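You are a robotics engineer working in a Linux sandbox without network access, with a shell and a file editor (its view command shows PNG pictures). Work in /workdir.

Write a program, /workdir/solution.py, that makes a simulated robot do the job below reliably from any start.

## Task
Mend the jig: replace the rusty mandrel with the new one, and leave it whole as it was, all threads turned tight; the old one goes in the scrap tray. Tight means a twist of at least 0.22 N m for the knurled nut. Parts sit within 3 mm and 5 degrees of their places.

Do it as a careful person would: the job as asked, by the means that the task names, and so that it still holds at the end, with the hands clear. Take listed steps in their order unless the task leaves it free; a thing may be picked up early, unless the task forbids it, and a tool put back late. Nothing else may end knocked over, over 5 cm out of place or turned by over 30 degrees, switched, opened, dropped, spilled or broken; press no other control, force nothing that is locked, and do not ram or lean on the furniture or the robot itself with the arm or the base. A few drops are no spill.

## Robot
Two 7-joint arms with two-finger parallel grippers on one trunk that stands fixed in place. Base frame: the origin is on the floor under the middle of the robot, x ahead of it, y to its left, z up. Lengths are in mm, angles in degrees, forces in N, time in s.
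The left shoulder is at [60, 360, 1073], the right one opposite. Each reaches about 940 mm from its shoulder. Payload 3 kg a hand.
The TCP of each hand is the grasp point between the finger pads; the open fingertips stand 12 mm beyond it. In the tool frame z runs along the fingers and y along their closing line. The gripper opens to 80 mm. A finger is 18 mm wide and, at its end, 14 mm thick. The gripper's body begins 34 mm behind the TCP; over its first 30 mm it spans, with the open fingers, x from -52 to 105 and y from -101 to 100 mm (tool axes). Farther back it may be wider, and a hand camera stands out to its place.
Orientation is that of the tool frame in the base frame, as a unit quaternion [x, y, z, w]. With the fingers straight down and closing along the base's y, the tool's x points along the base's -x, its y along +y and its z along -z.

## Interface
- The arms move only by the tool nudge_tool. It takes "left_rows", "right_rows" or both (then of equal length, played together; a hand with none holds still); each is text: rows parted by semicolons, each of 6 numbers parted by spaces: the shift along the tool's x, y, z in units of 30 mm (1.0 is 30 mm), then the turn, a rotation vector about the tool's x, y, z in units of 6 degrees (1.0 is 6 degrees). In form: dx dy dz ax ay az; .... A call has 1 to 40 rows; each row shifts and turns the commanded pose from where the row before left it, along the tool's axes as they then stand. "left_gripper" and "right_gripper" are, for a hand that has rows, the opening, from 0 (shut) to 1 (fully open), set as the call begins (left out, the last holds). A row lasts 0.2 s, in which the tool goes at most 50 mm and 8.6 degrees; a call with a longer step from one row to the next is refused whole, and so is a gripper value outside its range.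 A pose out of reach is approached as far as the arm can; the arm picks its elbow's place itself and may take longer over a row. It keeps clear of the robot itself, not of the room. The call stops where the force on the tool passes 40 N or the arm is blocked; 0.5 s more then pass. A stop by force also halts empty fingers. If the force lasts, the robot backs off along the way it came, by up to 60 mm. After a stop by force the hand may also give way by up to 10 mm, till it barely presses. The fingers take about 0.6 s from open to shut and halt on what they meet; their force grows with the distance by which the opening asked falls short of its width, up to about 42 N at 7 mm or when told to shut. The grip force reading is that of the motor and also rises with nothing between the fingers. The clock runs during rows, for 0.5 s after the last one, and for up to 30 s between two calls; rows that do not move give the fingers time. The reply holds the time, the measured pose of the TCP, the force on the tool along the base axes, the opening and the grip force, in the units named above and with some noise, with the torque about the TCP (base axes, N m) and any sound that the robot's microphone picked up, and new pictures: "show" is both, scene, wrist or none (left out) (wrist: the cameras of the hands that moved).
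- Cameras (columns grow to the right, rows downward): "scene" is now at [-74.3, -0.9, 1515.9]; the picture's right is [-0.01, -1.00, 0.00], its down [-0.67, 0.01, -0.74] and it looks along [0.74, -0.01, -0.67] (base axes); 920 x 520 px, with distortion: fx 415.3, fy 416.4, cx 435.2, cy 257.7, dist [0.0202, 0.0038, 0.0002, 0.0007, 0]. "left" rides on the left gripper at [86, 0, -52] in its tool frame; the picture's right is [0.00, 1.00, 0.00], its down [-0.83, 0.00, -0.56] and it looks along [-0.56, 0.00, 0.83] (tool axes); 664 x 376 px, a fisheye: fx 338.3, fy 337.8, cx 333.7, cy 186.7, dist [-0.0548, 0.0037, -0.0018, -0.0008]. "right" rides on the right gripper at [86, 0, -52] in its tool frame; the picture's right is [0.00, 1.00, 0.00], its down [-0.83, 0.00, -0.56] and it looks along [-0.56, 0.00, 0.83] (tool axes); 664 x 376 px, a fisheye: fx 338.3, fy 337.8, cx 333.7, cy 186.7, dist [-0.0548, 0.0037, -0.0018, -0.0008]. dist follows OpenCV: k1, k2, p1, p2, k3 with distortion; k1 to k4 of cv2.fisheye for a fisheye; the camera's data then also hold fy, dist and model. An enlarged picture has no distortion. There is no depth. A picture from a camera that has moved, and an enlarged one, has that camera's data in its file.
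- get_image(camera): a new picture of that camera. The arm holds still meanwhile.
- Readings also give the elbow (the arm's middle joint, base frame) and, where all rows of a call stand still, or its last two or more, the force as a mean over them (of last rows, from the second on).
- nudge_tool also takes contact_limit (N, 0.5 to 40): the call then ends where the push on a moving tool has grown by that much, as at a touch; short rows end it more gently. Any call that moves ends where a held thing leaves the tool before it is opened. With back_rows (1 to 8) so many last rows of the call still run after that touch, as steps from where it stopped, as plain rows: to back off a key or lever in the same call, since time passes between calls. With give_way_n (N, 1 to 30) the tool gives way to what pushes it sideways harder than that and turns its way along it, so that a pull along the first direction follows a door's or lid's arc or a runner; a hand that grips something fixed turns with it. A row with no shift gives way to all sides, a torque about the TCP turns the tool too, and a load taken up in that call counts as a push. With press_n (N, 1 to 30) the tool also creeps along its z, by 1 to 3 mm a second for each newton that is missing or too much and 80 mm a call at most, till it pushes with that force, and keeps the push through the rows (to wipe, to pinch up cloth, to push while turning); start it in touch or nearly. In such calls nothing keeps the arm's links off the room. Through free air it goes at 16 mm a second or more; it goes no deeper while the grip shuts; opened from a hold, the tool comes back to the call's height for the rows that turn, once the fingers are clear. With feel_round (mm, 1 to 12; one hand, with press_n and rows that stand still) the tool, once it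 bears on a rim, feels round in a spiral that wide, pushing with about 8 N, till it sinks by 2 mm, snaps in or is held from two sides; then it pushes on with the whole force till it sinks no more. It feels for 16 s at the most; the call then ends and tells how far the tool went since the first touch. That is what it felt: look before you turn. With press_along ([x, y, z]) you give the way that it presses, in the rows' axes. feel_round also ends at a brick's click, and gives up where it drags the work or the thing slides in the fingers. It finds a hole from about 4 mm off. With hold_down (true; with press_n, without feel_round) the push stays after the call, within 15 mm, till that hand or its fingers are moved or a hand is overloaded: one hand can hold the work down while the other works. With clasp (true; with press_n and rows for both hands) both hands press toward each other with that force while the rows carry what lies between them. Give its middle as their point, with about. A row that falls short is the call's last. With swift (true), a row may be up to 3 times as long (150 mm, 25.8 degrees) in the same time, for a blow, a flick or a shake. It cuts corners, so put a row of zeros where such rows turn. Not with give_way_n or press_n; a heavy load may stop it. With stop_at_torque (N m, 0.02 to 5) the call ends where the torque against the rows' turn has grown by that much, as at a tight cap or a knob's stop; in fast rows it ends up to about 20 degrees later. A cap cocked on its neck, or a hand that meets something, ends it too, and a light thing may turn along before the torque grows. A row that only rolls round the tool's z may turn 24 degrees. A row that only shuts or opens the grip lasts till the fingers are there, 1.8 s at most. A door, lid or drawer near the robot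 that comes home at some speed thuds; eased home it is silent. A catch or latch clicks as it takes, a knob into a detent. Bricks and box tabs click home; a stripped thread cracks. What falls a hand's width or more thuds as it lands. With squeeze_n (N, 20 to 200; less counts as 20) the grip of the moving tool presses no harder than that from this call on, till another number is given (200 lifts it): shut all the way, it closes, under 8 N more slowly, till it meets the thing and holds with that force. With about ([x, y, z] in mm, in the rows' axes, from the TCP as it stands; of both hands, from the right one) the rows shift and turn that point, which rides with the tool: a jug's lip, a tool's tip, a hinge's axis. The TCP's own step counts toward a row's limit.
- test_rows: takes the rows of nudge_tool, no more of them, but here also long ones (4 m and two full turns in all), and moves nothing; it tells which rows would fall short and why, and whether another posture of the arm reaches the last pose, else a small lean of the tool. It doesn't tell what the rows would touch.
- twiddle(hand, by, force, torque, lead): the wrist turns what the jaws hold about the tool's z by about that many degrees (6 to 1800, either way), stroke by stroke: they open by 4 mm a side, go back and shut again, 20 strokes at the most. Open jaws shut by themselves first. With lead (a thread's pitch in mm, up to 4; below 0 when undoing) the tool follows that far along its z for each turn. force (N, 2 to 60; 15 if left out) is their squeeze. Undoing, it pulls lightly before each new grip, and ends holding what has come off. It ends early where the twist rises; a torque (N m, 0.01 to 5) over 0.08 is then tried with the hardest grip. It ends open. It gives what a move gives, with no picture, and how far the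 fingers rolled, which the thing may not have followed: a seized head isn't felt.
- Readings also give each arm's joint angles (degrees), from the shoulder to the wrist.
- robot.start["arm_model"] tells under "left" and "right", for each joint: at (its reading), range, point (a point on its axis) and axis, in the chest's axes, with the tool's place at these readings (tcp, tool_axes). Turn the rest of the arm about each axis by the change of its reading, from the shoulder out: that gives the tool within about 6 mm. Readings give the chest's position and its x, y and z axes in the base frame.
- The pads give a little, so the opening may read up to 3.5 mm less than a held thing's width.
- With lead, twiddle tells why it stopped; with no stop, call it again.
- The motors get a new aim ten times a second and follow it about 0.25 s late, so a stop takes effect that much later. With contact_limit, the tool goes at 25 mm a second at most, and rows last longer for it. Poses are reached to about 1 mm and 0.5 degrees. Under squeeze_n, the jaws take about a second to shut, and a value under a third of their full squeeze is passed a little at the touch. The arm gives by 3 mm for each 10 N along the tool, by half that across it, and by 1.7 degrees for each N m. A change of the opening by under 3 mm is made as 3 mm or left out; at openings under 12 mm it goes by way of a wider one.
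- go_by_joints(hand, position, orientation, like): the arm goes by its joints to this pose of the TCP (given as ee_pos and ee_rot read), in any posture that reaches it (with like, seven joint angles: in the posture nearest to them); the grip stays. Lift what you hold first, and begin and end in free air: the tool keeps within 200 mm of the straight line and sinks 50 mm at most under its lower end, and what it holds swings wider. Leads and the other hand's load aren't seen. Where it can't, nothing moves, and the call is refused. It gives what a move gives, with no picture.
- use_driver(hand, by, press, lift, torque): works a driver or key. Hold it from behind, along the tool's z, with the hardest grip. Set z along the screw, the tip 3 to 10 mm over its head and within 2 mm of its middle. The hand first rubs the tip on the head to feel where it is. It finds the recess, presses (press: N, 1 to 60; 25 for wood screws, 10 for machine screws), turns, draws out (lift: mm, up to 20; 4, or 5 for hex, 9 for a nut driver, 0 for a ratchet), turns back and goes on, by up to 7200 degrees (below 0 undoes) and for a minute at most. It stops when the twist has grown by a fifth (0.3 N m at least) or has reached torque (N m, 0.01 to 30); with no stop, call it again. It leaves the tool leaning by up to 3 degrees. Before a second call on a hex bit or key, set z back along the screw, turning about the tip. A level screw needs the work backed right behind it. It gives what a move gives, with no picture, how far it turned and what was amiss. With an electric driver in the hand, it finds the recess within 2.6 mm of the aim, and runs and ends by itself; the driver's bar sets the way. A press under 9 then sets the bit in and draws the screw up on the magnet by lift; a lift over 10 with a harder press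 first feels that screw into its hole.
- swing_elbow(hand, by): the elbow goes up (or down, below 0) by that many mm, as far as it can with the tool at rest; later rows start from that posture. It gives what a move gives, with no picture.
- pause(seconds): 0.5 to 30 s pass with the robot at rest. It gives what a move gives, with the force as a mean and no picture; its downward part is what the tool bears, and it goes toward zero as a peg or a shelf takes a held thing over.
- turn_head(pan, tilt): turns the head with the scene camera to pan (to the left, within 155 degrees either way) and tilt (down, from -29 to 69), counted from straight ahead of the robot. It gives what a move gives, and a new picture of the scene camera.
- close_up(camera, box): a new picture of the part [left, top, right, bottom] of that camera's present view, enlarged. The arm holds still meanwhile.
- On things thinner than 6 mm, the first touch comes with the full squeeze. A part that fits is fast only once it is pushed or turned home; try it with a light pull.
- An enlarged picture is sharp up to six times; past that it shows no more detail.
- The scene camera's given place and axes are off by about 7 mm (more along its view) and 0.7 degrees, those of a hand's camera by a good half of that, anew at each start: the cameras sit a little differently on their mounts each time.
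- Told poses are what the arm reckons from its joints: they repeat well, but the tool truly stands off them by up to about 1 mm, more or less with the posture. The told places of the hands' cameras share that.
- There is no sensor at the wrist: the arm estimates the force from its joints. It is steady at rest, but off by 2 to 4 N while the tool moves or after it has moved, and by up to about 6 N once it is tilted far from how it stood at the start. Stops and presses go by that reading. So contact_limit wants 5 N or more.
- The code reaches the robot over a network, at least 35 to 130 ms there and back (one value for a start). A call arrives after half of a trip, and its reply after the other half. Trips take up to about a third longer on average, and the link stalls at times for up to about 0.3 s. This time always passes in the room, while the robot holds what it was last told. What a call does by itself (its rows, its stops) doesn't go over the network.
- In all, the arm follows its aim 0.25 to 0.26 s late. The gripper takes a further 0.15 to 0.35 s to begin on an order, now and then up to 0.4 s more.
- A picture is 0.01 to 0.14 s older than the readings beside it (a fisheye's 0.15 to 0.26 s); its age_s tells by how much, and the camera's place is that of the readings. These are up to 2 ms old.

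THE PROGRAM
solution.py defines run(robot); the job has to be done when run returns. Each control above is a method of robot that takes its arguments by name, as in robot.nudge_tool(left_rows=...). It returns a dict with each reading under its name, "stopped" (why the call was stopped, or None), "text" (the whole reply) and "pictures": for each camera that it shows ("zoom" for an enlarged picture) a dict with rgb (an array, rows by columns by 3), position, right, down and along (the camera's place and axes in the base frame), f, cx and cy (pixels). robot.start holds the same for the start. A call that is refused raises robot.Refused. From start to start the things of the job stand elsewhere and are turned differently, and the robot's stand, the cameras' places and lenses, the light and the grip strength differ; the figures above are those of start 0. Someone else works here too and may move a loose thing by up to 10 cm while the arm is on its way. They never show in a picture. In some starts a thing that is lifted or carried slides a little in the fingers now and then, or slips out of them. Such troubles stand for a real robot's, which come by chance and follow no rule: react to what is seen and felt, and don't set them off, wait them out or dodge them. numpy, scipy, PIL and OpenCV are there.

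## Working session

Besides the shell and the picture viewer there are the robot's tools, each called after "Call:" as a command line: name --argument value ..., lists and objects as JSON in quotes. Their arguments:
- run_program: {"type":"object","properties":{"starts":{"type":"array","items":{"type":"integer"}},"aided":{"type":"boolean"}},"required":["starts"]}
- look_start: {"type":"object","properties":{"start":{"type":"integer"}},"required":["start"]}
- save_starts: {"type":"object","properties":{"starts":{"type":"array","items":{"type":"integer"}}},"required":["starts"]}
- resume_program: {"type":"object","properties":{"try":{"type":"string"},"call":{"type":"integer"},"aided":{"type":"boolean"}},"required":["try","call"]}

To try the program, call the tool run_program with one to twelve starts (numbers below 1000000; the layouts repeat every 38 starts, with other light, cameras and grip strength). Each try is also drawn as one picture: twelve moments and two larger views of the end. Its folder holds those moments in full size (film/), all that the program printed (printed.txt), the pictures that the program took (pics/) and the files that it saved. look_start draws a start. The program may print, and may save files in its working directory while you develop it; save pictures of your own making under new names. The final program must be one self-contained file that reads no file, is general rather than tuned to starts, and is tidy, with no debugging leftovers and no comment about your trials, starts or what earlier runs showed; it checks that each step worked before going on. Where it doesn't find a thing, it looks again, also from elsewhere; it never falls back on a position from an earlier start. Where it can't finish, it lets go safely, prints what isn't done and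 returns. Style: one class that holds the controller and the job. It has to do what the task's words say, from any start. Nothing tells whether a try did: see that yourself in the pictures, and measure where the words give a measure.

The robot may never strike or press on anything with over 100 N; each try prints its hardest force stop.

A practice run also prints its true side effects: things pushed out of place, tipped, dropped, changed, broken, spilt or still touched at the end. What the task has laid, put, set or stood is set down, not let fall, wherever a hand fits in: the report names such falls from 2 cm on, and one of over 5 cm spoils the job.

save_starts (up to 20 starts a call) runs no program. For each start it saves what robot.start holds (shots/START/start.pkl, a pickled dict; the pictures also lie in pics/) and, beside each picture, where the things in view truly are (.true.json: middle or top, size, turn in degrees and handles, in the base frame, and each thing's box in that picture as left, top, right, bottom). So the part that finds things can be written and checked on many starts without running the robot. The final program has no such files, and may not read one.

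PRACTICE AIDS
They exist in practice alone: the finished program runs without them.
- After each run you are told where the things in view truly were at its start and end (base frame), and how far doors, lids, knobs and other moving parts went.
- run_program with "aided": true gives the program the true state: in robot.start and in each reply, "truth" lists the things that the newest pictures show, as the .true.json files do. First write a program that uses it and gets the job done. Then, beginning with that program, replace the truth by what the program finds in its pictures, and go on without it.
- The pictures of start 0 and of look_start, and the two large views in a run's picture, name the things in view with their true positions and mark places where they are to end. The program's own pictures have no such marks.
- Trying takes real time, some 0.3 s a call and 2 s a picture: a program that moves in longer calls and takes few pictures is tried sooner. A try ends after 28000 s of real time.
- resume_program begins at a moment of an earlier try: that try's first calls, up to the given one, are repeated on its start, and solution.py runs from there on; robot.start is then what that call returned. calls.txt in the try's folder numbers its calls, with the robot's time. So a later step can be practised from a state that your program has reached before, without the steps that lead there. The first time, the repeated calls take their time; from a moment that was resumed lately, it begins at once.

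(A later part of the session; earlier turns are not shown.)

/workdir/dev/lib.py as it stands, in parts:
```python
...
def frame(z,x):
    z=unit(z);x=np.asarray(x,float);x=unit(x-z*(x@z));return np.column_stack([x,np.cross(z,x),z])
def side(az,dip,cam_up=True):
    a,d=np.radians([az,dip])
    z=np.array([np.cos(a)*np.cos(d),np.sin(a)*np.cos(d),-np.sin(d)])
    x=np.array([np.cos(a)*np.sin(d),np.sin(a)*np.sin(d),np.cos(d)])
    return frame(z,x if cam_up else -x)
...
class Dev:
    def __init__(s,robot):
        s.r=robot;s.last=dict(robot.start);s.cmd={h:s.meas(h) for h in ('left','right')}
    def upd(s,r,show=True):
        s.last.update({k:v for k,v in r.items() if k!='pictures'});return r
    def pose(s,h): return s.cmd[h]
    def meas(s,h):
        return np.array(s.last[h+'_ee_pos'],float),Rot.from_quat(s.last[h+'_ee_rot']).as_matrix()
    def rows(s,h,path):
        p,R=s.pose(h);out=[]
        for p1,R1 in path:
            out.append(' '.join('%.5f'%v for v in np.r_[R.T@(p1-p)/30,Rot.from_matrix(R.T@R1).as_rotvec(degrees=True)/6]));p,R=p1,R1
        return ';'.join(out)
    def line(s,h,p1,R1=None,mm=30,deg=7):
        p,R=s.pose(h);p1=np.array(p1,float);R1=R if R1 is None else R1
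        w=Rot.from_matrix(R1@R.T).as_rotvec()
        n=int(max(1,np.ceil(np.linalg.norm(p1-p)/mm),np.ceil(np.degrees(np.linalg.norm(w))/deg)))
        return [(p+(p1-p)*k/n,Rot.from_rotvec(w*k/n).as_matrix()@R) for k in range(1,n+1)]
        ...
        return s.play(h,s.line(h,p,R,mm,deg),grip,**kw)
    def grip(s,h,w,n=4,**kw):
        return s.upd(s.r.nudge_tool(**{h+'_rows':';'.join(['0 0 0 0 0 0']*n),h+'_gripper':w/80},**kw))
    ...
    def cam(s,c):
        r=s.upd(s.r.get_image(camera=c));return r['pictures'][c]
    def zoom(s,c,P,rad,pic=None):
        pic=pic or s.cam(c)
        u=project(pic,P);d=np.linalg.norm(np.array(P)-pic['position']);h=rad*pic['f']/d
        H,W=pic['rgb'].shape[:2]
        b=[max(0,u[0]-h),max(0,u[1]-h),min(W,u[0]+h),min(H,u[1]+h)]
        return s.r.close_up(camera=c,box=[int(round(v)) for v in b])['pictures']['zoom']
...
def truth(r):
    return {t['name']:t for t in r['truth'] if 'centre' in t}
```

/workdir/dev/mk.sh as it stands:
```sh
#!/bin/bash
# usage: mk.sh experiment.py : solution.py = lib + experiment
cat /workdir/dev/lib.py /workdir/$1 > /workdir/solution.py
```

```bash
cd /workdir; cat runs/012_start0/printed.txt | sed 's/ q \[[^]]*\]//' | cut -c1-260
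```

```text
free t 187.9 [748.9 -39.1 763.5] err [-0.1 -0.1 -0.5] [-0.22 -0.37 -0.29] F [2.1, 1.7, -4.5] T [-0.36, -0.74, -0.67] w 0.0 31.7 
press 3 t 189.1 [753.3 -38.6 763.8] err [-2.4  0.4 -0.2] [-0.22 -0.37 -0.29] F [-4.8, -0.4, -3.8] T [-0.38, -0.93, -0.67] w 0.0 32.0 
  y -7 t 190.0 [753.4 -38.5 763.7] err [-2.3 -1.5 -0.3] [-0.31 -0.37 -0.36] F [-7.3, -4.4, -2.6] T [-0.35, -0.93, -0.7] w 0.0 31.7 
  y -5 t 190.8 [753.  -37.9 763.7] err [-2.7 -2.9 -0.3] [-0.24 -0.46 -0.45] F [-6.7, -6.6, -2.9] T [-0.31, -0.92, -0.7] w 0.0 31.5 
  y -3 t 191.6 [753.2 -37.1 763.6] err [-2.5 -4.1 -0.4] [-0.27 -0.37 -0.61] F [-9.6, -9.8, -2.1] T [-0.29, -1.03, -0.66] w 0.0 31.9 
  y -1 t 192.5 [752.5 -33.9 763.3] err [-3.2 -2.9 -0.7] [-0.24 -0.3  -0.45] F [-8.0, -5.1, -5.8] T [-0.36, -1.05, -0.85] w 0.0 31.4 
  y 2 t 193.3 [752.6 -33.8 762.8] err [-3.1 -5.8 -1.2] [-0.3  -0.3  -0.77] F [-9.3, -9.9, -4.6] T [-0.33, -1.09, -0.91] w 0.0 31.4 
  y 6 t 194.2 [752.9 -33.3 762.3] err [-2.8 -9.3 -1.7] [-0.36 -0.37 -1.09] F [-12.4, -18.3, -1.9] T [-0.27, -1.02, -0.89] w 0.0 31.7 
   nut [785.0, -30.0, 764.0] -132.0 0 real 32
free t 196.2 [749.1 -38.5 764.6] err [0.1 0.5 0.6] [0.31 0.11 0.36] F [1.2, 0.7, -4.5] T [-0.39, -0.72, -0.59] w 0.0 31.9 
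press 6 t 197.6 [753.7 -38.8 765.1] err [-5.   0.2  1.1] [0.31 0.2  0.36] F [-12.9, -3.0, -2.3] T [-0.39, -0.96, -0.49] w 0.0 32.0 
  y -7 t 198.5 [753.8 -38.7 765.1] err [-4.9 -1.7  1.1] [0.35 0.11 0.1 ] F [-14.3, -6.5, -1.7] T [-0.39, -0.97, -0.53] w 0.0 32.4 
  y -5 t 199.3 [753.9 -38.6 765. ] err [-4.8 -3.6  1. ] [0.41 0.11 0.01] F [-15.8, -10.0, -0.9] T [-0.36, -0.98, -0.59] w 0.0 32.0 
  y -3 t 200.2 [753.9 -38.5 765. ] err [-4.8 -5.5  1. ] [ 0.38  0.11 -0.15] F [-17.3, -13.6, 0.1] T [-0.35, -0.99, -0.61] w 0.0 31.2 
  y -1 t 201.0 [753.9 -38.4 765. ] err [-4.8 -7.4  1. ] [ 0.36 -0.05 -0.31] F [-18.6, -17.0, 0.4] T [-0.32, -1.0, -0.66] w 0.0 31.8 
  y 2 t 201.8 [752.9 -34.4 763.7] err [-5.8 -6.4 -0.3] [ 0.29  0.11 -0.22] F [-16.8, -13.7, -1.1] T [-0.28, -0.94, -0.61] w 0.0 31.2 
  y 6 t 202.7 [752.7 -33.3 762.8] err [-6.  -9.3 -1.2] [ 0.21  0.2  -0.69] F [-17.9, -21.1, -0.6] T [-0.26, -0.93, -0.66] w 0.0 31.5 
   nut [785.0, -30.0, 764.0] -133.0 0 real 59
free t 204.5 [749.2 -38.8 763.3] err [ 0.2  0.2 -0.7] [-0.2   0.11  0.28] F [0.7, 1.2, -5.1] T [-0.35, -0.83, -0.7] w 0.0 32.0 
press 9 t 206.2 [754.  -38.5 764.4] err [-7.7  0.5  0.4] [-0.17  0.11  0.44] F [-20.7, -6.9, 1.9] T [-0.22, -1.04, -0.34] w 0.0 31.4 
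  y -7 t 207.0 [754.  -38.4 764.3] err [-7.7 -1.4  0.3] [-0.1  -0.05  0.35] F [-21.9, -8.7, 2.5] T [-0.25, -1.05, -0.41] w 0.0 31.4 
  y -5 t 207.8 [754.1 -38.4 764.3] err [-7.6 -3.4  0.3] [-0.13 -0.05  0.19] F [-23.2, -12.3, 3.2] T [-0.21, -1.08, -0.44] w 0.0 31.9 
  y -3 t 208.7 [754.  -38.3 764.3] err [-7.7 -5.3  0.3] [-0.09 -0.05 -0.07] F [-22.2, -15.4, 3.6] T [-0.21, -1.09, -0.48] w 0.0 32.2 
  y -1 t 209.5 [754.1 -38.2 764.3] err [-7.6 -7.2  0.3] [-0.12 -0.05 -0.23] F [-25.7, -19.3, 4.9] T [-0.18, -1.11, -0.55] w 0.0 31.6 
  y 2 t 210.4 [753.7 -37.5 764.1] err [-8.  -9.5  0.1] [-0.15 -0.05 -0.38] F [-24.9, -22.5, 2.8] T [-0.18, -1.08, -0.58] w 0.0 31.2 
  y 6 t 211.2 [752.9 -33.4 762.5] err [-8.8 -9.4 -1.5] [-0.27  0.11 -0.61] F [-24.9, -22.9, 2.2] T [-0.2, -1.04, -0.59] w 0.0 31.5 
   nut [785.0, -30.0, 764.0] -133.0 0 real 84
free turn t 218.1 [781.8 -29.9 767.4] err [0. 0. 0.] [0. 0. 0.] F [2.2, 1.2, -6.5] T [-0.29, -1.04, -0.44] w 42.5 0.2 stopped in row 6 (right hand): the torque grew by the amount asked; the commanded pose is 
tq 0.2 t 221.9 [781.6 -30.6 767.3] err [0. 0. 0.] [0. 0. 0.] F [0.7, -0.2, -9.1] T [-0.05, -1.34, -0.51] w 35.4 42.1 stopped in row 3 (right hand): the torque grew by the amount asked; the commanded pose is 
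stopped in row 3 (right hand): the torque grew by the amount asked; the commanded pose is now the measured one
   nut [785.0, -30.0, 764.0] -133.0 0 real 109
tq 0.35 t 226.9 [782.6 -30.3 767.3] err [0. 0. 0.] [0. 0. 0.] F [1.5, -0.6, -5.8] T [-0.2, -0.95, -0.59] w 35.4 42.1 stopped in row 3 (right hand): the torque grew by the amount asked; the commanded pose is 
stopped in row 3 (right hand): the torque grew by the amount asked; the commanded pose is now the measured one
   nut [785.0, -30.0, 764.0] -133.0 0 real 124
tq 0.5 t 237.2 [783.1 -29.6 767.5] err [ 1.01 -0.33  0.5 ] [-0.35  0.13  0.7 ] F [4.7, -2.2, -6.8] T [-0.22, -0.95, -0.33] w 34.5 39.0 
None
   nut [785.0, -30.0, 764.0] -135.0 0 real 147
free t 246.8 [748.7 -21.4 763.5] err [-0.3 -0.4 -0.5] [-0.15  0.2  -0.38] F [2.5, 0.5, -6.3] T [-0.26, -0.9, -0.46] w 0.0 33.0 
press 9 t 248.4 [754.  -20.7 763.9] err [-7.7  0.3 -0.1] [-0.08  0.2  -0.48] F [-17.6, -4.1, -0.1] T [-0.41, -0.94, -0.73] w 0.0 32.7 
  y -7 t 249.3 [754.  -20.8 763.9] err [-7.7  2.2 -0.1] [-0.08  0.36 -0.48] F [-16.8, -0.7, -0.4] T [-0.4, -0.91, -0.7] w 0.0 32.1 
  y -5 t 250.1 [754.  -20.8 763.9] err [-7.7  4.2 -0.1] [-0.06  0.27 -0.32] F [-15.5, 2.7, -1.1] T [-0.41, -0.89, -0.59] w 0.0 32.5 
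  y -3 t 250.9 [753.8 -20.9 763.9] err [-7.9  6.1 -0.1] [0.   0.36 0.  ] F [-14.1, 6.4, -1.7] T [-0.41, -0.87, -0.53] w 0.0 32.4 
  y -1 t 251.8 [753.7 -21.  763.9] err [-8.   8.  -0.1] [0.03 0.36 0.16] F [-12.8, 9.9, -2.5] T [-0.4, -0.89, -0.48] w 0.0 32.5 
  y 2 t 252.7 [753.5 -22.  764.1] err [-8.2 10.   0.1] [0.08 0.36 0.48] F [-10.8, 14.2, -2.6] T [-0.46, -0.78, -0.47] w 0.0 32.2 
  y 6 t 253.5 [753.  -25.4 763.6] err [-8.7 10.6 -0.4] [0.02 0.36 0.57] F [-12.2, 14.6, -4.2] T [-0.46, -0.97, -0.47] w 0.0 32.4 
   nut [785.0, -30.0, 764.0] -134.0 0 real 179
```

```bash
cd /workdir; python3 - <<'E'
s=open('dev/lib.py').read()
s=s.replace("""        s.last.update({k:v for k,v in r.items() if k!='pictures'});return r""","""        s.last.update({k:v for k,v in r.items() if k!='pictures'})
        for l in r['text'].split(chr(10)):
            if not l.startswith(('left','right','time_s','chest','head')) and 'times;' not in l: print('   >>',r.get('time_s'),l[:200])
        if 'truth' in r: s.T.update(truth(r))
        return r""").replace("s.r=robot;s.last","s.r=robot;s.T=truth(robot.start);s.last")
s=s.replace("""    def grip(s,h,w""","""    def both(s,tl,tr,mm=45,deg=8,**kw):
        n=max(len(s.line('left',*tl,mm,deg)),len(s.line('right',*tr,mm,deg)));a={}
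        for h,(p1,R1) in (('left',tl),('right',tr)):
            p,R=s.cmd[h]=s.meas(h);p1=np.array(p1,float);w=Rot.from_matrix(R1@R.T).as_rotvec()
            a[h+'_rows']=s.rows(h,[(p+(p1-p)*k/n,Rot.from_rotvec(w*k/n).as_matrix()@R) for k in range(1,n+1)]);s.cmd[h]=(p1,R1)
        return s.upd(s.r.nudge_tool(**a,**kw))
    def grip(s,h,w""")
open('dev/lib.py','w').write(s)
E
cat > dev/e10.py <<'E'
import time
def run(robot):
    d=Dev(robot);t0=time.time();D=side(0,90,False)
    d.both(([450,380,1020],D),([450,-380,1020],D))
    sc=d.upd(robot.turn_head(pan=0,tilt=42))['pictures']['scene']
    d.zoom('scene',[760,-30,740],270,sc)
    T=d.T;J=np.array(T['knurled nut']['centre']);M=np.array(T['new mandrel']['centre'])
    def show(tag):
        for h,n in (('left','paper rest'),('right','new mandrel')):
            p,R=d.meas(h);t=d.T[n]
            print(tag,d.last['time_s'],n,R.T@(t['centre']-p),t['yaw'],t['tilt'],'z',t['centre'][2],'w',d.last[h+'_grip_width'],d.last['stopped'] or '')
    print({n:t['centre'] for n,t in d.T.items() if n in('mandrel holder','scrap tray')})
    th=np.radians(35);R=frame([0,-np.sin(th),-np.cos(th)],[0,1,0]);G=J+[0,36,20]
    az=np.degrees(np.arctan2(M[1]+360,M[0]-60));Q=side(az,45,False);H=M+[0,0,30]-Q[:,2]*3
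    d.both((G+[0,30,140],R),(H+[-30,0,110],side(az,70,False)),left_gripper=.75,right_gripper=.5)
    d.upd(robot.get_image(camera='left'));d.zoom('right',M,90)
    M2=np.array(d.T['new mandrel']['centre']);print('moved',M2-M);H=H+M2-M
    d.both((G+[0,0,40],R),(H+[0,0,50],Q));d.zoom('right',M2,70)
    M=np.array(d.T['new mandrel']['centre']);print('moved',M-M2);H=H+M-M2
    d.both((G,R),(H,Q),mm=12)
    Z='0 0 0 0 0 0'
    d.upd(robot.nudge_tool(left_rows=Z,right_rows=Z,left_gripper=0,right_gripper=0,show='wrist'));show('grip')
    d.both((G+[0,0,120],R),(H+[0,0,60],Q),mm=12,show='both');show('lift')
    d.zoom('right',M+[0,0,20],50)
    for k in range(2):
        d.both((G+[-110,80,120],R),(H+[-80,-60,100],Q),mm=20,show='wrist');show('carry')
        d.both((G+[-110,80,20],R),(H+[0,0,60],Q),mm=20,show='wrist');show('back')
    d.cam('scene');show('end');print({n:t['centre'] for n,t in d.T.items() if n in('mandrel holder','scrap tray')},'real',time.time()-t0)
E
dev/mk.sh dev/e10.py
```

```text
(no output)
```

Call:
run_program --starts '[1,2,3,4,5,6,7,8,9,16,17,22]' --aided true

```text
start 1: the program ran to its end; ended at 20 s after 20 calls; force stops 0; side effects: rol mandrel is still touched; rol rest is still touched; picture: runs/013_start1/film.png
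truly, at the start (base frame, mm): new mandrel middle [659.0, -221.0, 798.0], turned -112.0 degrees; paper rest middle [735.0, -30.0, 782.0], turned -90.0 degrees; knurled nut middle [735.0, -30.0, 764.0], turned -90.0 degrees; rusty mandrel middle [735.0, -30.0, 810.0], turned -90.0 degrees; scrap tray top [748.0, 158.0, 724.0], turned -74.0 degrees; mandrel holder middle [686.0, -232.0, 735.0], turned -112.0 degrees; scrap tray middle [748.0, 158.0, 735.0], turned -74.0 degrees
truly, at the end (base frame, mm): new mandrel middle [658.0, -222.0, 842.0], turned -112.0 degrees; paper rest middle [625.0, 48.0, 794.0], turned -90.0 degrees; knurled nut middle [735.0, -30.0, 764.0], turned -90.0 degrees; rusty mandrel middle [735.0, -30.0, 810.0], turned -90.0 degrees; scrap tray top [748.0, 158.0, 724.0], turned -74.0 degrees; mandrel holder middle [686.0, -232.0, 735.0], turned -112.0 degrees; scrap tray middle [748.0, 158.0, 735.0], turned -74.0 degrees; leaflet middle [1007.0, -145.0, 853.0], turned -80.0 degrees
{'mandrel holder': [686.0, -232.0, 735.0], 'scrap tray': [748.0, 158.0, 735.0]}
   >> None taken
   >> None taken
moved [0. 0. 0.]
   >> None taken
moved [0. 0. 0.]
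grip 10.2 paper rest [-23.67  -0.28  29.26] -90.0 0 z 782.0 w 39.4 
grip 10.2 new mandrel [33.52 -0.02 35.62] -112.0 0 z 798.0 w 5.2 
lift 12.7 paper rest [-23.9   -0.65  29.84] -91.0 0 z 893.0 w 39.4 
lift 12.7 new mandrel [33.7  -0.32 35.03] -112.0 0 z 841.0 w 5.2 
   >> None taken
carry 14.8 paper rest [-24.71  -0.28  29.69] -90.0 1 z 893.0 w 39.4 
carry 14.8 new mandrel [33.83  0.46 35.33] -112.0 1 z 881.0 w 5.2 
back 16.6 paper rest [-23.62  -0.24  29.17] -90.0 0 z 795.0 w 39.4 
back 16.6 new mandrel [33.44 -0.18 35.44] -112.0 0 z 841.0 w 5.2 
carry 18.3 paper rest [-24.29  -0.35  29.5 ] -90.0 0 z 893.0 w 39.4 
carry 18.3 new mandrel [34.11  0.08 35.18] -112.0 0 z 881.0 w 5.2 
back 20.1 paper rest [-23.51  -0.29  29.38] -90.0 0 z 794.0 w 39.4 
back 20.1 new mandrel [33.99  0.01 35.17] -112.0 0 z 842.0 w 5.2 
   >> None taken
end 20.1 paper rest [-24.32  -0.28  29.95] -90.0 0 z 794.0 w 39.4 
end 20.1 new mandrel [33.3  -0.21 35.86] -112.0 0 z 842.0 w 5.2 
{'mandrel holder': [686.0, -232.0, 735.0], 'scrap tray': [748.0, 158.0, 735.0]} real 106.44819974899292

start 2: the program ran to its end; ended at 22 s after 20 calls; force stops 0; side effects: rol mandrel is still touched; rol rest is still touched; picture: runs/013_start2/film.png
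truly, at the start (base frame, mm): new mandrel middle [655.0, -162.0, 798.0], turned -95.0 degrees; paper rest middle [735.0, -30.0, 782.0], turned -90.0 degrees; knurled nut middle [735.0, -30.0, 764.0], turned -90.0 degrees; rusty mandrel middle [735.0, -30.0, 810.0], turned -90.0 degrees; scrap tray top [767.0, 250.0, 724.0], turned -88.0 degrees; mandrel holder middle [685.0, -165.0, 735.0], turned -95.0 degrees; scrap tray middle [767.0, 250.0, 735.0], turned -88.0 degrees
truly, at the end (base frame, mm): new mandrel middle [654.0, -162.0, 856.0], turned -95.0 degrees; paper rest middle [625.0, 51.0, 802.0], turned -90.0 degrees; knurled nut middle [735.0, -30.0, 764.0], turned -90.0 degrees; rusty mandrel middle [735.0, -30.0, 810.0], turned -90.0 degrees; scrap tray top [767.0, 250.0, 724.0], turned -88.0 degrees; mandrel holder middle [685.0, -165.0, 735.0], turned -95.0 degrees; scrap tray middle [767.0, 250.0, 735.0], turned -88.0 degrees; leaflet middle [1020.0, -62.0, 853.0], turned -85.0 degrees
{'mandrel holder': [685.0, -165.0, 735.0], 'scrap tray': [767.0, 250.0, 735.0]}
   >> None taken
   >> None taken
moved [0. 0. 0.]
   >> None taken
moved [0. 0. 0.]
grip 11.8 paper rest [-27.8    0.1   21.84] -90.0 0 z 782.0 w 39.9 
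grip 11.8 new mandrel [23.33  0.32 25.45] -95.0 0 z 798.0 w 6.1 
lift 14.4 paper rest [-28.39  -0.23  21.69] -90.0 0 z 903.0 w 39.9 
lift 14.4 new mandrel [22.83 -0.15 25.11] -94.0 0 z 856.0 w 6.1 
   >> None taken
carry 16.7 paper rest [-28.37  -0.23  21.55] -90.0 0 z 902.0 w 39.9 
carry 16.7 new mandrel [23.54 -0.14 25.68] -94.0 0 z 895.0 w 6.1 
back 18.5 paper rest [-28.09  -0.6   22.29] -90.0 0 z 803.0 w 39.9 
back 18.5 new mandrel [23.31 -0.26 26.19] -95.0 1 z 856.0 w 6.1 
carry 20.3 paper rest [-27.77  -0.53  22.23] -90.0 0 z 901.0 w 39.9 
carry 20.3 new mandrel [23.33 -0.44 25.47] -94.0 0 z 895.0 w 6.1 
back 22.3 paper rest [-28.07   0.1   21.63] -90.0 0 z 802.0 w 39.9 
back 22.3 new mandrel [23.14  0.47 25.22] -95.0 0 z 856.0 w 6.1 
   >> None taken
end 22.3 paper rest [-28.07  -0.9   21.63] -90.0 0 z 802.0 w 39.9 
end 22.3 new mandrel [23.14  0.47 25.22] -95.0 0 z 856.0 w 6.1 
{'mandrel holder': [685.0, -165.0, 735.0], 'scrap tray': [767.0, 250.0, 735.0]} real 114.16031837463379

start 3: the program ran to its end; ended at 21 s after 20 calls; force stops 0; side effects: rol rest is still touched; picture: runs/013_start3/film.png
truly, at the start (base frame, mm): new mandrel middle [693.0, -205.0, 798.0], turned -99.0 degrees; paper rest middle [735.0, -30.0, 782.0], turned -90.0 degrees; knurled nut middle [735.0, -30.0, 764.0], turned -90.0 degrees; rusty mandrel middle [735.0, -30.0, 810.0], turned -90.0 degrees; scrap tray top [723.0, 214.0, 724.0], turned -86.0 degrees; mandrel holder middle [723.0, -210.0, 735.0], turned -99.0 degrees; scrap tray middle [723.0, 214.0, 735.0], turned -86.0 degrees
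truly, at the end (base frame, mm): new mandrel middle [613.0, -264.0, 786.0], turned -111.0 degrees; paper rest middle [625.0, 50.0, 897.0], turned -90.0 degrees; knurled nut middle [735.0, -30.0, 764.0], turned -90.0 degrees; rusty mandrel middle [735.0, -30.0, 810.0], turned -90.0 degrees; scrap tray top [723.0, 214.0, 724.0], turned -86.0 degrees; mandrel holder middle [723.0, -209.0, 735.0], turned -100.0 degrees; scrap tray middle [723.0, 214.0, 735.0], turned -86.0 degrees; leaflet middle [1004.0, 25.0, 853.0], turned -74.0 degrees
{'mandrel holder': [723.0, -210.0, 735.0], 'scrap tray': [723.0, 214.0, 735.0]}
   >> None taken
   >> None taken
moved [0. 0. 0.]
   >> None taken
moved [0. 0. 0.]
grip 11.6 paper rest [-28.08  -0.27  22.64] -90.0 0 z 782.0 w 39.7 
grip 11.6 new mandrel [20.71  1.41 24.12] -100.0 1 z 798.0 w 6.7 
lift 14.3 paper rest [-28.4   -0.34  22.55] -91.0 0 z 902.0 w 39.7 
lift 14.3 new mandrel [33.26  1.22 36.33] -108.0 0 z 842.0 w 5.2 
   >> None taken
carry 16.6 paper rest [-28.64  -0.08  22.22] -90.0 0 z 902.0 w 39.7 
carry 16.6 new mandrel [33.05  0.78 36.26] -108.0 0 z 881.0 w 5.2 
back 18.5 paper rest [-28.42   0.22  22.34] -90.0 0 z 803.0 w 39.7 
back 18.5 new mandrel [33.2   0.91 36.66] -108.0 1 z 840.0 w 5.2 
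   >> 20.3 heard: thud
carry 20.3 paper rest [-28.4   -0.23  22.55] -90.0 0 z 901.0 w 39.7 
carry 20.3 new mandrel [96.43  0.64 97.75] -111.0 1 z 793.0 w 5.1 
   >> 20.9 stopped in row 1 (right hand): the held thing left the tool; the commanded pose is now the measured one
back 20.9 paper rest [-28.44  -0.23  21.97] -90.0 0 z 897.0 w 39.7 stopped in row 1 (right hand): the held thing left the tool; the commanded pose is now the measured one
back 20.9 new mandrel [102.2   -1.83  97.9 ] -111.0 0 z 786.0 w 0.0 stopped in row 1 (right hand): the held thing left the tool; the commanded pose is now the measured one
   >> None taken
end 20.9 paper rest [-28.44  -0.23  21.97] -90.0 0 z 897.0 w 39.7 
end 20.9 new mandrel [101.51  -2.06  98.59] -111.0 0 z 786.0 w 0.0 
{'mandrel holder': [723.0, -209.0, 735.0], 'scrap tray': [723.0, 214.0, 735.0]} real 111.75755095481873

start 4: the program ran to its end; ended at 23 s after 20 calls; force stops 0; side effects: rol rest is still touched; picture: runs/013_start4/film.png
truly, at the start (base frame, mm): new mandrel middle [820.0, -338.0, 798.0], turned -53.0 degrees; paper rest middle [735.0, -80.0, 782.0], turned -90.0 degrees; knurled nut middle [735.0, -80.0, 764.0], turned -90.0 degrees; rusty mandrel middle [735.0, -80.0, 810.0], turned -90.0 degrees; scrap tray top [823.0, 93.0, 724.0], turned -97.0 degrees; scrap tray middle [823.0, 93.0, 735.0], turned -97.0 degrees; catch tray middle [745.0, 485.0, 731.0], turned -90.0 degrees; top plate middle [630.0, 530.0, 732.0], turned -90.0 degrees
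truly, at the end (base frame, mm): new mandrel middle [741.0, -397.0, 786.0], turned -54.0 degrees; paper rest middle [626.0, -2.0, 802.0], turned -90.0 degrees; knurled nut middle [735.0, -80.0, 764.0], turned -90.0 degrees; rusty mandrel middle [735.0, -80.0, 810.0], turned -90.0 degrees; mandrel holder middle [844.0, -320.0, 735.0], turned -53.0 degrees; scrap tray middle [823.0, 93.0, 735.0], turned -97.0 degrees; leaflet middle [1082.0, -119.0, 853.0], turned -85.0 degrees
{'scrap tray': [823.0, 93.0, 735.0]}
   >> None taken
   >> None taken
moved [0. 0. 0.]
   >> None taken
moved [0. 0. 0.]
grip 11.9 paper rest [-28.64   0.19  22.55] -90.0 0 z 782.0 w 39.6 
grip 11.9 new mandrel [21.08  0.23 24.75] -53.0 1 z 798.0 w 6.7 
lift 14.5 paper rest [-28.9    0.54  22.9 ] -90.0 0 z 902.0 w 39.6 
lift 14.5 new mandrel [33.54 -0.26 37.45] -53.0 0 z 840.0 w 5.3 
   >> None taken
   >> 17.1 heard: thud
   >> 17.1 stopped in row 7 (right hand): the held thing left the tool; the commanded pose is now the measured one
carry 17.1 paper rest [-29.15  -0.16  23.24] -90.0 1 z 902.0 w 39.6 stopped in row 7 (right hand): the held thing left the tool; the commanded pose is now the measured one
carry 17.1 new mandrel [100.27  -0.33 104.23] -54.0 1 z 786.0 w 0.0 stopped in row 7 (right hand): the held thing left the tool; the commanded pose is now the measured one
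back 18.9 paper rest [-29.19   0.32  22.84] -90.0 0 z 802.0 w 39.6 
back 18.9 new mandrel [129.95 -56.28  18.28] -54.0 0 z 786.0 w 0.0 
carry 20.8 paper rest [-28.79   0.04  23.39] -90.0 0 z 901.0 w 39.6 
carry 20.8 new mandrel [ 98.83   0.44 103.41] -54.0 0 z 786.0 w 0.0 
back 22.6 paper rest [-28.68   0.1   23.01] -90.0 1 z 802.0 w 39.6 
back 22.6 new mandrel [129.63 -56.96  18.61] -54.0 0 z 786.0 w 0.0 
   >> None taken
end 22.6 paper rest [-28.68   0.1   23.01] -90.0 1 z 802.0 w 39.6 
end 22.6 new mandrel [129.63 -56.96  18.61] -54.0 0 z 786.0 w 0.0 
{'scrap tray': [823.0, 93.0, 735.0], 'mandrel holder': [844.0, -320.0, 735.0]} real 114.44440650939941

start 5: the program ran to its end; ended at 22 s after 20 calls; force stops 0; side effects: rol mandrel is still touched; rol rest is still touched; picture: runs/013_start5/film.png
truly, at the start (base frame, mm): new mandrel middle [787.0, -203.0, 798.0], turned -114.0 degrees; paper rest middle [735.0, -30.0, 782.0], turned -90.0 degrees; knurled nut middle [735.0, -30.0, 764.0], turned -90.0 degrees; rusty mandrel middle [735.0, -30.0, 810.0], turned -90.0 degrees; scrap tray top [749.0, 205.0, 724.0], turned -115.0 degrees; scrap tray middle [749.0, 205.0, 735.0], turned -115.0 degrees
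truly, at the end (base frame, mm): new mandrel middle [788.0, -203.0, 859.0], turned -114.0 degrees; paper rest middle [626.0, 50.0, 802.0], turned -90.0 degrees; knurled nut middle [735.0, -30.0, 764.0], turned -90.0 degrees; rusty mandrel middle [735.0, -30.0, 810.0], turned -90.0 degrees; mandrel holder middle [814.0, -215.0, 735.0], turned -114.0 degrees; scrap tray middle [749.0, 205.0, 735.0], turned -115.0 degrees; leaflet middle [1017.0, -86.0, 853.0], turned -95.0 degrees
{'scrap tray': [749.0, 205.0, 735.0]}
   >> None taken
   >> None taken
moved [0. 0. 0.]
   >> None taken
moved [0. 0. 0.]
grip 11.0 paper rest [-28.25   0.45  22.59] -90.0 0 z 782.0 w 39.7 
grip 11.0 new mandrel [20.61  0.83 23.82] -114.0 0 z 798.0 w 6.7 
lift 13.8 paper rest [-28.95   0.12  22.47] -89.0 0 z 902.0 w 39.7 
lift 13.8 new mandrel [20.89  0.23 24.09] -114.0 0 z 859.0 w 6.8 
   >> None taken
carry 15.9 paper rest [-28.19   0.07  23.01] -90.0 0 z 901.0 w 39.7 
carry 15.9 new mandrel [21.18  0.6  23.65] -114.0 1 z 898.0 w 6.8 
back 17.7 paper rest [-28.98  -0.2   23.28] -90.0 0 z 803.0 w 39.7 
back 17.7 new mandrel [21.14  0.09 23.55] -114.0 1 z 859.0 w 6.8 
carry 19.7 paper rest [-28.32   0.12  23.  ] -90.0 0 z 900.0 w 39.7 
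carry 19.7 new mandrel [20.23 -0.25 23.59] -114.0 1 z 899.0 w 6.8 
back 21.4 paper rest [-28.4   -0.11  22.55] -90.0 0 z 802.0 w 39.7 
back 21.4 new mandrel [20.78  0.75 24.07] -114.0 0 z 859.0 w 6.8 
   >> None taken
end 21.4 paper rest [-28.4    0.89  22.55] -90.0 0 z 802.0 w 39.7 
end 21.4 new mandrel [20.78  0.75 24.07] -114.0 0 z 859.0 w 6.8 
{'scrap tray': [749.0, 205.0, 735.0], 'mandrel holder': [814.0, -215.0, 735.0]} real 110.09288287162781

start 6: the program ran to its end; ended at 21 s after 20 calls; force stops 0; side effects: rol mandrel is still touched; rol rest is still touched; picture: runs/013_start6/film.png
truly, at the start (base frame, mm): new mandrel middle [729.0, -294.0, 798.0], turned -57.0 degrees; paper rest middle [735.0, -80.0, 782.0], turned -90.0 degrees; knurled nut middle [735.0, -80.0, 764.0], turned -90.0 degrees; rusty mandrel middle [735.0, -80.0, 810.0], turned -90.0 degrees; scrap tray top [832.0, 122.0, 724.0], turned -111.0 degrees; mandrel holder middle [754.0, -278.0, 735.0], turned -57.0 degrees
truly, at the end (base frame, mm): new mandrel middle [729.0, -294.0, 856.0], turned -54.0 degrees; paper rest middle [626.0, 1.0, 802.0], turned -90.0 degrees; knurled nut middle [735.0, -80.0, 764.0], turned -90.0 degrees; rusty mandrel middle [735.0, -80.0, 810.0], turned -90.0 degrees; mandrel holder middle [754.0, -278.0, 735.0], turned -57.0 degrees; scrap tray middle [832.0, 122.0, 735.0], turned -111.0 degrees; leaflet middle [1078.0, 16.0, 853.0], turned -94.0 degrees
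{'mandrel holder': [754.0, -278.0, 735.0]}
   >> None taken
   >> None taken
moved [0. 0. 0.]
   >> None taken
moved [0. 0. 0.]
grip 11.3 paper rest [-28.35   0.23  22.27] -90.0 0 z 782.0 w 39.8 
grip 11.3 new mandrel [21.29 -0.37 24.25] -57.0 1 z 798.0 w 6.6 
lift 13.9 paper rest [-28.44   0.03  21.97] -90.0 0 z 902.0 w 39.8 
lift 13.9 new mandrel [21.12  0.01 23.57] -57.0 1 z 858.0 w 6.6 
   >> None taken
carry 16.0 paper rest [-28.55  -0.78  22.88] -90.0 0 z 901.0 w 39.8 
carry 16.0 new mandrel [21.02 -0.08 23.82] -57.0 1 z 898.0 w 6.6 
back 17.8 paper rest [-28.19  -0.39  22.67] -90.0 0 z 803.0 w 39.8 
back 17.8 new mandrel [21.27 -0.08 23.28] -57.0 1 z 859.0 w 6.6 
carry 19.5 paper rest [-28.16  -0.53  22.38] -90.0 0 z 901.0 w 39.8 
carry 19.5 new mandrel [22.4  -0.14 25.54] -54.0 0 z 896.0 w 6.6 
back 21.3 paper rest [-27.95   0.17  22.32] -90.0 0 z 802.0 w 39.8 
back 21.3 new mandrel [22.51 -0.74 25.29] -54.0 0 z 856.0 w 6.6 
   >> None taken
end 21.3 paper rest [-27.95   0.17  22.32] -90.0 0 z 802.0 w 39.8 
end 21.3 new mandrel [22.45  0.26 25.35] -54.0 0 z 856.0 w 6.6 
{'mandrel holder': [754.0, -278.0, 735.0], 'scrap tray': [832.0, 122.0, 735.0]} real 105.47798037528992

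start 7: the program ran to its end; ended at 23 s after 20 calls; force stops 0; side effects: rol mandrel is still touched; rol rest is still touched; picture: runs/013_start7/film.png
truly, at the start (base frame, mm): new mandrel middle [673.0, -271.0, 798.0], turned -51.0 degrees; paper rest middle [735.0, -30.0, 782.0], turned -90.0 degrees; knurled nut middle [735.0, -30.0, 764.0], turned -90.0 degrees; rusty mandrel middle [735.0, -30.0, 810.0], turned -90.0 degrees; scrap tray top [691.0, 231.0, 724.0], turned -90.0 degrees; mandrel holder middle [696.0, -252.0, 735.0], turned -51.0 degrees; scrap tray middle [691.0, 231.0, 735.0], turned -90.0 degrees
truly, at the end (base frame, mm): new mandrel middle [673.0, -270.0, 849.0], turned -51.0 degrees; paper rest middle [625.0, 49.0, 803.0], turned -90.0 degrees; knurled nut middle [735.0, -30.0, 764.0], turned -90.0 degrees; rusty mandrel middle [735.0, -30.0, 810.0], turned -90.0 degrees; mandrel holder middle [696.0, -252.0, 735.0], turned -51.0 degrees; scrap tray middle [691.0, 231.0, 735.0], turned -90.0 degrees; leaflet middle [991.0, 93.0, 853.0], turned -83.0 degrees
{'mandrel holder': [696.0, -252.0, 735.0], 'scrap tray': [691.0, 231.0, 735.0]}
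   >> None taken
   >> None taken
moved [0. 0. 0.]
   >> None taken
moved [0. 0. 0.]
grip 11.9 paper rest [-28.91  -0.46  22.18] -90.0 0 z 782.0 w 39.9 
grip 11.9 new mandrel [27.32 -0.1  30.49] -51.0 0 z 798.0 w 6.1 
lift 14.6 paper rest [-29.03   0.38  22.36] -90.0 1 z 901.0 w 39.5 
lift 14.6 new mandrel [27.39 -0.28 29.88] -51.0 0 z 849.0 w 6.1 
   >> None taken
carry 16.9 paper rest [-29.7    0.13  22.61] -90.0 0 z 902.0 w 39.5 
carry 16.9 new mandrel [27.92 -0.65 31.06] -51.0 0 z 889.0 w 6.1 
back 19.3 paper rest [-28.97   0.63  22.09] -90.0 0 z 803.0 w 39.5 
back 19.3 new mandrel [27.18 -0.23 30.38] -51.0 0 z 849.0 w 6.1 
carry 21.1 paper rest [-28.64  -0.68  22.38] -90.0 0 z 901.0 w 39.5 
carry 21.1 new mandrel [27.61 -0.49 30.94] -51.0 1 z 889.0 w 6.1 
back 23.0 paper rest [-29.33   0.15  21.92] -90.0 0 z 804.0 w 39.5 
back 23.0 new mandrel [27.46 -0.14 30.52] -51.0 1 z 849.0 w 6.1 
   >> None taken
end 23.0 paper rest [-28.76   0.15  22.74] -90.0 0 z 803.0 w 39.5 
end 23.0 new mandrel [27.46 -0.14 30.52] -51.0 0 z 849.0 w 6.1 
{'mandrel holder': [696.0, -252.0, 735.0], 'scrap tray': [691.0, 231.0, 735.0]} real 123.13850808143616

start 8: the program ran to its end; ended at 24 s after 20 calls; force stops 0; side effects: rol mandrel is still touched; rol rest is still touched; picture: runs/013_start8/film.png
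truly, at the start (base frame, mm): new mandrel middle [682.0, -188.0, 798.0], turned -114.0 degrees; paper rest middle [785.0, -30.0, 782.0], turned -90.0 degrees; knurled nut middle [785.0, -30.0, 764.0], turned -90.0 degrees; rusty mandrel middle [785.0, -30.0, 810.0], turned -90.0 degrees; scrap tray top [789.0, 259.0, 724.0], turned -124.0 degrees; mandrel holder middle [710.0, -201.0, 735.0], turned -114.0 degrees; scrap tray middle [789.0, 259.0, 735.0], turned -124.0 degrees
truly, at the end (base frame, mm): new mandrel middle [682.0, -187.0, 859.0], turned -114.0 degrees; paper rest middle [675.0, 51.0, 805.0], turned -90.0 degrees; knurled nut middle [785.0, -30.0, 764.0], turned -90.0 degrees; rusty mandrel middle [785.0, -30.0, 810.0], turned -90.0 degrees; scrap tray top [789.0, 259.0, 724.0], turned -124.0 degrees; mandrel holder middle [709.0, -201.0, 735.0], turned -114.0 degrees; scrap tray middle [789.0, 259.0, 735.0], turned -124.0 degrees; leaflet middle [1001.0, -107.0, 853.0], turned -81.0 degrees
{'mandrel holder': [710.0, -201.0, 735.0], 'scrap tray': [789.0, 259.0, 735.0]}
   >> None taken
   >> None taken
moved [0. 0. 0.]
   >> None taken
moved [0. 0. 0.]
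grip 13.4 paper rest [-28.97  -0.64  20.87] -90.0 0 z 782.0 w 39.6 
grip 13.4 new mandrel [21.24  0.38 24.15] -114.0 0 z 798.0 w 6.6 
lift 16.1 paper rest [-29.22  -0.32  20.87] -90.0 0 z 903.0 w 39.6 
lift 16.1 new mandrel [21.01  0.5  23.82] -114.0 0 z 859.0 w 6.6 
   >> None taken
carry 18.4 paper rest [-28.39  -0.68  21.35] -90.0 0 z 903.0 w 39.6 
carry 18.4 new mandrel [21.16  0.32 24.52] -114.0 0 z 897.0 w 6.6 
back 20.2 paper rest [-28.56  -0.65  20.58] -90.0 1 z 804.0 w 39.6 
back 20.2 new mandrel [21.07  0.4  24.35] -114.0 1 z 859.0 w 6.6 
carry 22.0 paper rest [-28.83  -0.32  20.72] -90.0 0 z 903.0 w 39.6 
carry 22.0 new mandrel [21.13  0.6  24.96] -114.0 0 z 897.0 w 6.6 
back 23.8 paper rest [-29.16  -0.15  20.95] -90.0 0 z 805.0 w 39.6 
back 23.8 new mandrel [21.03  0.33 24.22] -114.0 0 z 859.0 w 6.6 
   >> None taken
end 23.8 paper rest [-28.34  -0.15  20.37] -90.0 0 z 805.0 w 39.6 
end 23.8 new mandrel [20.84  1.29 24.41] -114.0 0 z 859.0 w 6.6 
{'mandrel holder': [709.0, -201.0, 735.0], 'scrap tray': [789.0, 259.0, 735.0]} real 106.20003151893616

start 9: the program ran to its end; ended at 22 s after 20 calls; force stops 0; side effects: rol mandrel is still touched; rol rest is still touched; picture: runs/013_start9/film.png
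truly, at the start (base frame, mm): new mandrel middle [794.0, -221.0, 798.0], turned -85.0 degrees; paper rest middle [785.0, -80.0, 782.0], turned -90.0 degrees; knurled nut middle [785.0, -80.0, 764.0], turned -90.0 degrees; rusty mandrel middle [785.0, -80.0, 810.0], turned -90.0 degrees; scrap tray top [816.0, 199.0, 724.0], turned -74.0 degrees; mandrel holder middle [824.0, -218.0, 735.0], turned -85.0 degrees; scrap tray middle [816.0, 199.0, 735.0], turned -74.0 degrees
truly, at the end (base frame, mm): new mandrel middle [795.0, -221.0, 857.0], turned -85.0 degrees; paper rest middle [676.0, 0.0, 802.0], turned -90.0 degrees; knurled nut middle [785.0, -80.0, 764.0], turned -90.0 degrees; rusty mandrel middle [785.0, -80.0, 810.0], turned -90.0 degrees; scrap tray top [816.0, 199.0, 724.0], turned -74.0 degrees; mandrel holder middle [824.0, -218.0, 735.0], turned -85.0 degrees; scrap tray middle [816.0, 199.0, 735.0], turned -74.0 degrees; leaflet middle [1043.0, -2.0, 853.0], turned -92.0 degrees
{'mandrel holder': [824.0, -218.0, 735.0], 'scrap tray': [816.0, 199.0, 735.0]}
   >> None taken
   >> None taken
moved [0. 0. 0.]
   >> None taken
moved [0. 0. 0.]
grip 11.7 paper rest [-27.39   0.46  22.4 ] -90.0 0 z 782.0 w 39.7 
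grip 11.7 new mandrel [21.85  0.1  24.97] -85.0 0 z 798.0 w 6.4 
lift 14.3 paper rest [-27.61   0.11  22.81] -89.0 0 z 901.0 w 39.7 
lift 14.3 new mandrel [21.12  0.27 25.29] -85.0 0 z 857.0 w 6.4 
   >> None taken
carry 16.4 paper rest [-27.89   0.81  23.12] -90.0 1 z 901.0 w 39.7 
carry 16.4 new mandrel [21.72  0.35 25.51] -85.0 0 z 896.0 w 6.4 
back 18.2 paper rest [-28.09   0.49  23.19] -90.0 1 z 801.0 w 39.7 
back 18.2 new mandrel [21.86  0.54 24.69] -85.0 0 z 859.0 w 6.4 
carry 20.0 paper rest [-28.08  -0.04  23.68] -90.0 0 z 900.0 w 39.7 
carry 20.0 new mandrel [21.64  0.15 24.73] -85.0 1 z 897.0 w 6.4 
back 22.0 paper rest [-27.6    0.59  23.02] -90.0 1 z 801.0 w 39.7 
back 22.0 new mandrel [21.96  0.27 25.15] -85.0 0 z 857.0 w 6.4 
   >> None taken
end 22.0 paper rest [-27.6    0.59  23.02] -90.0 1 z 801.0 w 39.7 
end 22.0 new mandrel [21.96  0.27 25.15] -85.0 0 z 857.0 w 6.4 
{'mandrel holder': [824.0, -218.0, 735.0], 'scrap tray': [816.0, 199.0, 735.0]} real 104.92850852012634

start 16: the program ran to its end; ended at 23 s after 20 calls; force stops 0; side effects: rol mandrel is still touched; rol rest is still touched; picture: runs/013_start16/film.png
truly, at the start (base frame, mm): new mandrel middle [808.0, -273.0, 798.0], turned -73.0 degrees; paper rest middle [735.0, -30.0, 782.0], turned -90.0 degrees; knurled nut middle [735.0, -30.0, 764.0], turned -90.0 degrees; rusty mandrel middle [735.0, -30.0, 810.0], turned -90.0 degrees; scrap tray top [658.0, -165.0, 724.0], turned -144.0 degrees; scrap tray middle [658.0, -165.0, 735.0], turned -144.0 degrees
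truly, at the end (base frame, mm): new mandrel middle [808.0, -271.0, 859.0], turned -73.0 degrees; paper rest middle [625.0, 50.0, 803.0], turned -90.0 degrees; knurled nut middle [735.0, -30.0, 764.0], turned -90.0 degrees; rusty mandrel middle [735.0, -30.0, 810.0], turned -90.0 degrees; scrap tray top [658.0, -165.0, 724.0], turned -144.0 degrees; mandrel holder middle [837.0, -264.0, 735.0], turned -73.0 degrees; scrap tray middle [658.0, -165.0, 735.0], turned -144.0 degrees; leaflet middle [1047.0, 45.0, 853.0], turned -86.0 degrees
{'scrap tray': [658.0, -165.0, 735.0]}
   >> None taken
   >> None taken
moved [0. 0. 0.]
   >> None taken
moved [0. 0. 0.]
grip 13.1 paper rest [-28.16  -0.37  21.84] -90.0 0 z 782.0 w 39.6 
grip 13.1 new mandrel [20.8   1.21 23.89] -73.0 1 z 798.0 w 6.8 
lift 15.7 paper rest [-28.17   0.2   21.66] -90.0 1 z 902.0 w 39.6 
lift 15.7 new mandrel [20.   1.4 24. ] -73.0 0 z 859.0 w 6.8 
   >> None taken
carry 17.8 paper rest [-28.69  -0.55  21.97] -90.0 1 z 902.0 w 39.6 
carry 17.8 new mandrel [20.62  0.58 23.8 ] -73.0 1 z 899.0 w 6.8 
back 19.6 paper rest [-28.6   -0.23  21.91] -90.0 0 z 804.0 w 39.6 
back 19.6 new mandrel [20.95  1.55 24.18] -73.0 0 z 858.0 w 6.8 
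carry 21.4 paper rest [-28.52  -0.39  22.04] -90.0 0 z 901.0 w 39.6 
carry 21.4 new mandrel [20.15  0.82 24.11] -73.0 0 z 899.0 w 6.8 
back 23.1 paper rest [-28.74  -0.47  22.42] -90.0 0 z 803.0 w 39.6 
back 23.1 new mandrel [20.65  1.6  23.74] -73.0 0 z 859.0 w 6.8 
   >> None taken
end 23.1 paper rest [-27.92  -0.46  21.85] -90.0 0 z 803.0 w 39.6 
end 23.1 new mandrel [20.65  1.6  23.74] -73.0 0 z 859.0 w 6.8 
{'scrap tray': [658.0, -165.0, 735.0], 'mandrel holder': [837.0, -264.0, 735.0]} real 121.2103316783905

start 17: the program ran to its end; ended at 23 s after 20 calls; force stops 0; side effects: rol mandrel is still touched; rol rest is still touched; picture: runs/013_start17/film.png
truly, at the start (base frame, mm): new mandrel middle [809.0, -287.0, 798.0], turned -98.0 degrees; paper rest middle [785.0, -30.0, 782.0], turned -90.0 degrees; knurled nut middle [785.0, -30.0, 764.0], turned -90.0 degrees; rusty mandrel middle [785.0, -30.0, 810.0], turned -90.0 degrees; scrap tray top [738.0, 261.0, 724.0], turned -58.0 degrees; scrap tray middle [738.0, 261.0, 735.0], turned -58.0 degrees; mandrel holder middle [839.0, -290.0, 735.0], turned -98.0 degrees; top plate middle [680.0, 580.0, 732.0], turned -90.0 degrees; catch tray middle [795.0, 535.0, 731.0], turned -90.0 degrees
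truly, at the end (base frame, mm): new mandrel middle [810.0, -286.0, 858.0], turned -98.0 degrees; paper rest middle [676.0, 50.0, 803.0], turned -90.0 degrees; knurled nut middle [785.0, -30.0, 764.0], turned -90.0 degrees; rusty mandrel middle [785.0, -30.0, 810.0], turned -90.0 degrees; scrap tray top [738.0, 261.0, 724.0], turned -58.0 degrees; mandrel holder middle [839.0, -291.0, 735.0], turned -97.0 degrees; scrap tray middle [738.0, 261.0, 735.0], turned -58.0 degrees; leaflet middle [1054.0, -40.0, 853.0], turned -98.0 degrees
{'scrap tray': [738.0, 261.0, 735.0], 'mandrel holder': [839.0, -290.0, 735.0]}
   >> None taken
   >> None taken
moved [0. 0. 0.]
   >> None taken
moved [0. 0. 0.]
grip 12.2 paper rest [-29.48   0.04  21.72] -90.0 0 z 783.0 w 39.6 
grip 12.2 new mandrel [20.76 -0.04 24.78] -98.0 0 z 798.0 w 6.4 
lift 14.9 paper rest [-29.25  -0.04  21.68] -91.0 0 z 904.0 w 39.6 
lift 14.9 new mandrel [20.99 -0.23 24.97] -98.0 0 z 858.0 w 6.4 
   >> None taken
carry 17.3 paper rest [-28.93  -0.44  21.46] -91.0 0 z 902.0 w 39.6 
carry 17.3 new mandrel [21.13  0.41 24.41] -98.0 0 z 898.0 w 6.4 
back 19.1 paper rest [-29.11   0.1   21.54] -90.0 0 z 804.0 w 39.6 
back 19.1 new mandrel [20.61  0.13 25.08] -98.0 0 z 857.0 w 6.4 
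carry 21.0 paper rest [-29.49   0.17  21.  ] -90.0 0 z 903.0 w 39.6 
carry 21.0 new mandrel [21.13  0.13 24.82] -98.0 0 z 898.0 w 6.4 
back 22.8 paper rest [-28.48   0.18  21.57] -90.0 1 z 803.0 w 39.6 
back 22.8 new mandrel [20.81  0.33 25.02] -98.0 0 z 858.0 w 6.4 
   >> None taken
end 22.8 paper rest [-28.48   0.18  21.57] -90.0 1 z 803.0 w 39.6 
end 22.8 new mandrel [20.74  1.33 25.08] -98.0 0 z 858.0 w 6.4 
{'scrap tray': [738.0, 261.0, 735.0], 'mandrel holder': [839.0, -291.0, 735.0]} real 120.05070400238037

start 22: the program ran to its end; ended at 24 s after 20 calls; force stops 0; side effects: rol mandrel is still touched; rol rest is still touched; picture: runs/013_start22/film.png
truly, at the start (base frame, mm): new mandrel middle [661.0, -192.0, 798.0], turned -122.0 degrees; paper rest middle [785.0, -80.0, 782.0], turned -90.0 degrees; knurled nut middle [785.0, -80.0, 764.0], turned -90.0 degrees; rusty mandrel middle [785.0, -80.0, 810.0], turned -90.0 degrees; scrap tray top [758.0, 209.0, 724.0], turned -77.0 degrees; scrap tray middle [758.0, 209.0, 735.0], turned -77.0 degrees; mandrel holder middle [687.0, -208.0, 735.0], turned -122.0 degrees; top plate middle [680.0, 530.0, 732.0], turned -90.0 degrees; catch tray middle [795.0, 485.0, 731.0], turned -90.0 degrees
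truly, at the end (base frame, mm): new mandrel middle [662.0, -191.0, 850.0], turned -122.0 degrees; paper rest middle [674.0, -1.0, 802.0], turned -90.0 degrees; knurled nut middle [785.0, -80.0, 764.0], turned -90.0 degrees; rusty mandrel middle [785.0, -80.0, 810.0], turned -90.0 degrees; scrap tray top [758.0, 209.0, 724.0], turned -77.0 degrees; mandrel holder middle [687.0, -208.0, 735.0], turned -122.0 degrees; scrap tray middle [758.0, 209.0, 735.0], turned -77.0 degrees; leaflet middle [1046.0, -17.0, 853.0], turned -106.0 degrees
{'scrap tray': [758.0, 209.0, 735.0], 'mandrel holder': [687.0, -208.0, 735.0]}
   >> None taken
   >> None taken
moved [0. 0. 0.]
   >> None taken
moved [0. 0. 0.]
grip 12.9 paper rest [-28.14   0.16  22.06] -90.0 0 z 782.0 w 39.5 
grip 12.9 new mandrel [25.98 -0.2  30.15] -122.0 0 z 798.0 w 6.0 
lift 15.7 paper rest [-28.92   0.61  22.33] -90.0 0 z 903.0 w 39.5 
lift 15.7 new mandrel [25.87 -0.17 29.57] -122.0 1 z 851.0 w 6.0 
   >> None taken
carry 17.9 paper rest [-28.43   0.18  21.98] -90.0 0 z 902.0 w 39.5 
carry 17.9 new mandrel [26.38  0.46 29.47] -122.0 0 z 891.0 w 6.0 
back 19.7 paper rest [-28.49   0.34  22.61] -90.0 0 z 803.0 w 39.5 
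back 19.7 new mandrel [26.55 -0.44 30.02] -122.0 0 z 850.0 w 6.0 
carry 21.6 paper rest [-29.07  -0.01  22.47] -90.0 1 z 901.0 w 39.5 
carry 21.6 new mandrel [26.09 -0.16 30.07] -122.0 1 z 890.0 w 6.0 
back 23.4 paper rest [-28.38  -0.24  21.88] -90.0 0 z 803.0 w 39.5 
back 23.4 new mandrel [26.03 -0.29 30.27] -122.0 1 z 850.0 w 6.0 
   >> None taken
end 23.4 paper rest [-27.8    0.75  22.69] -90.0 0 z 802.0 w 39.5 
end 23.4 new mandrel [26.03 -0.29 30.27] -122.0 1 z 850.0 w 6.0 
{'scrap tray': [758.0, 209.0, 735.0], 'mandrel holder': [687.0, -208.0, 735.0]} real 106.6369354724884
```

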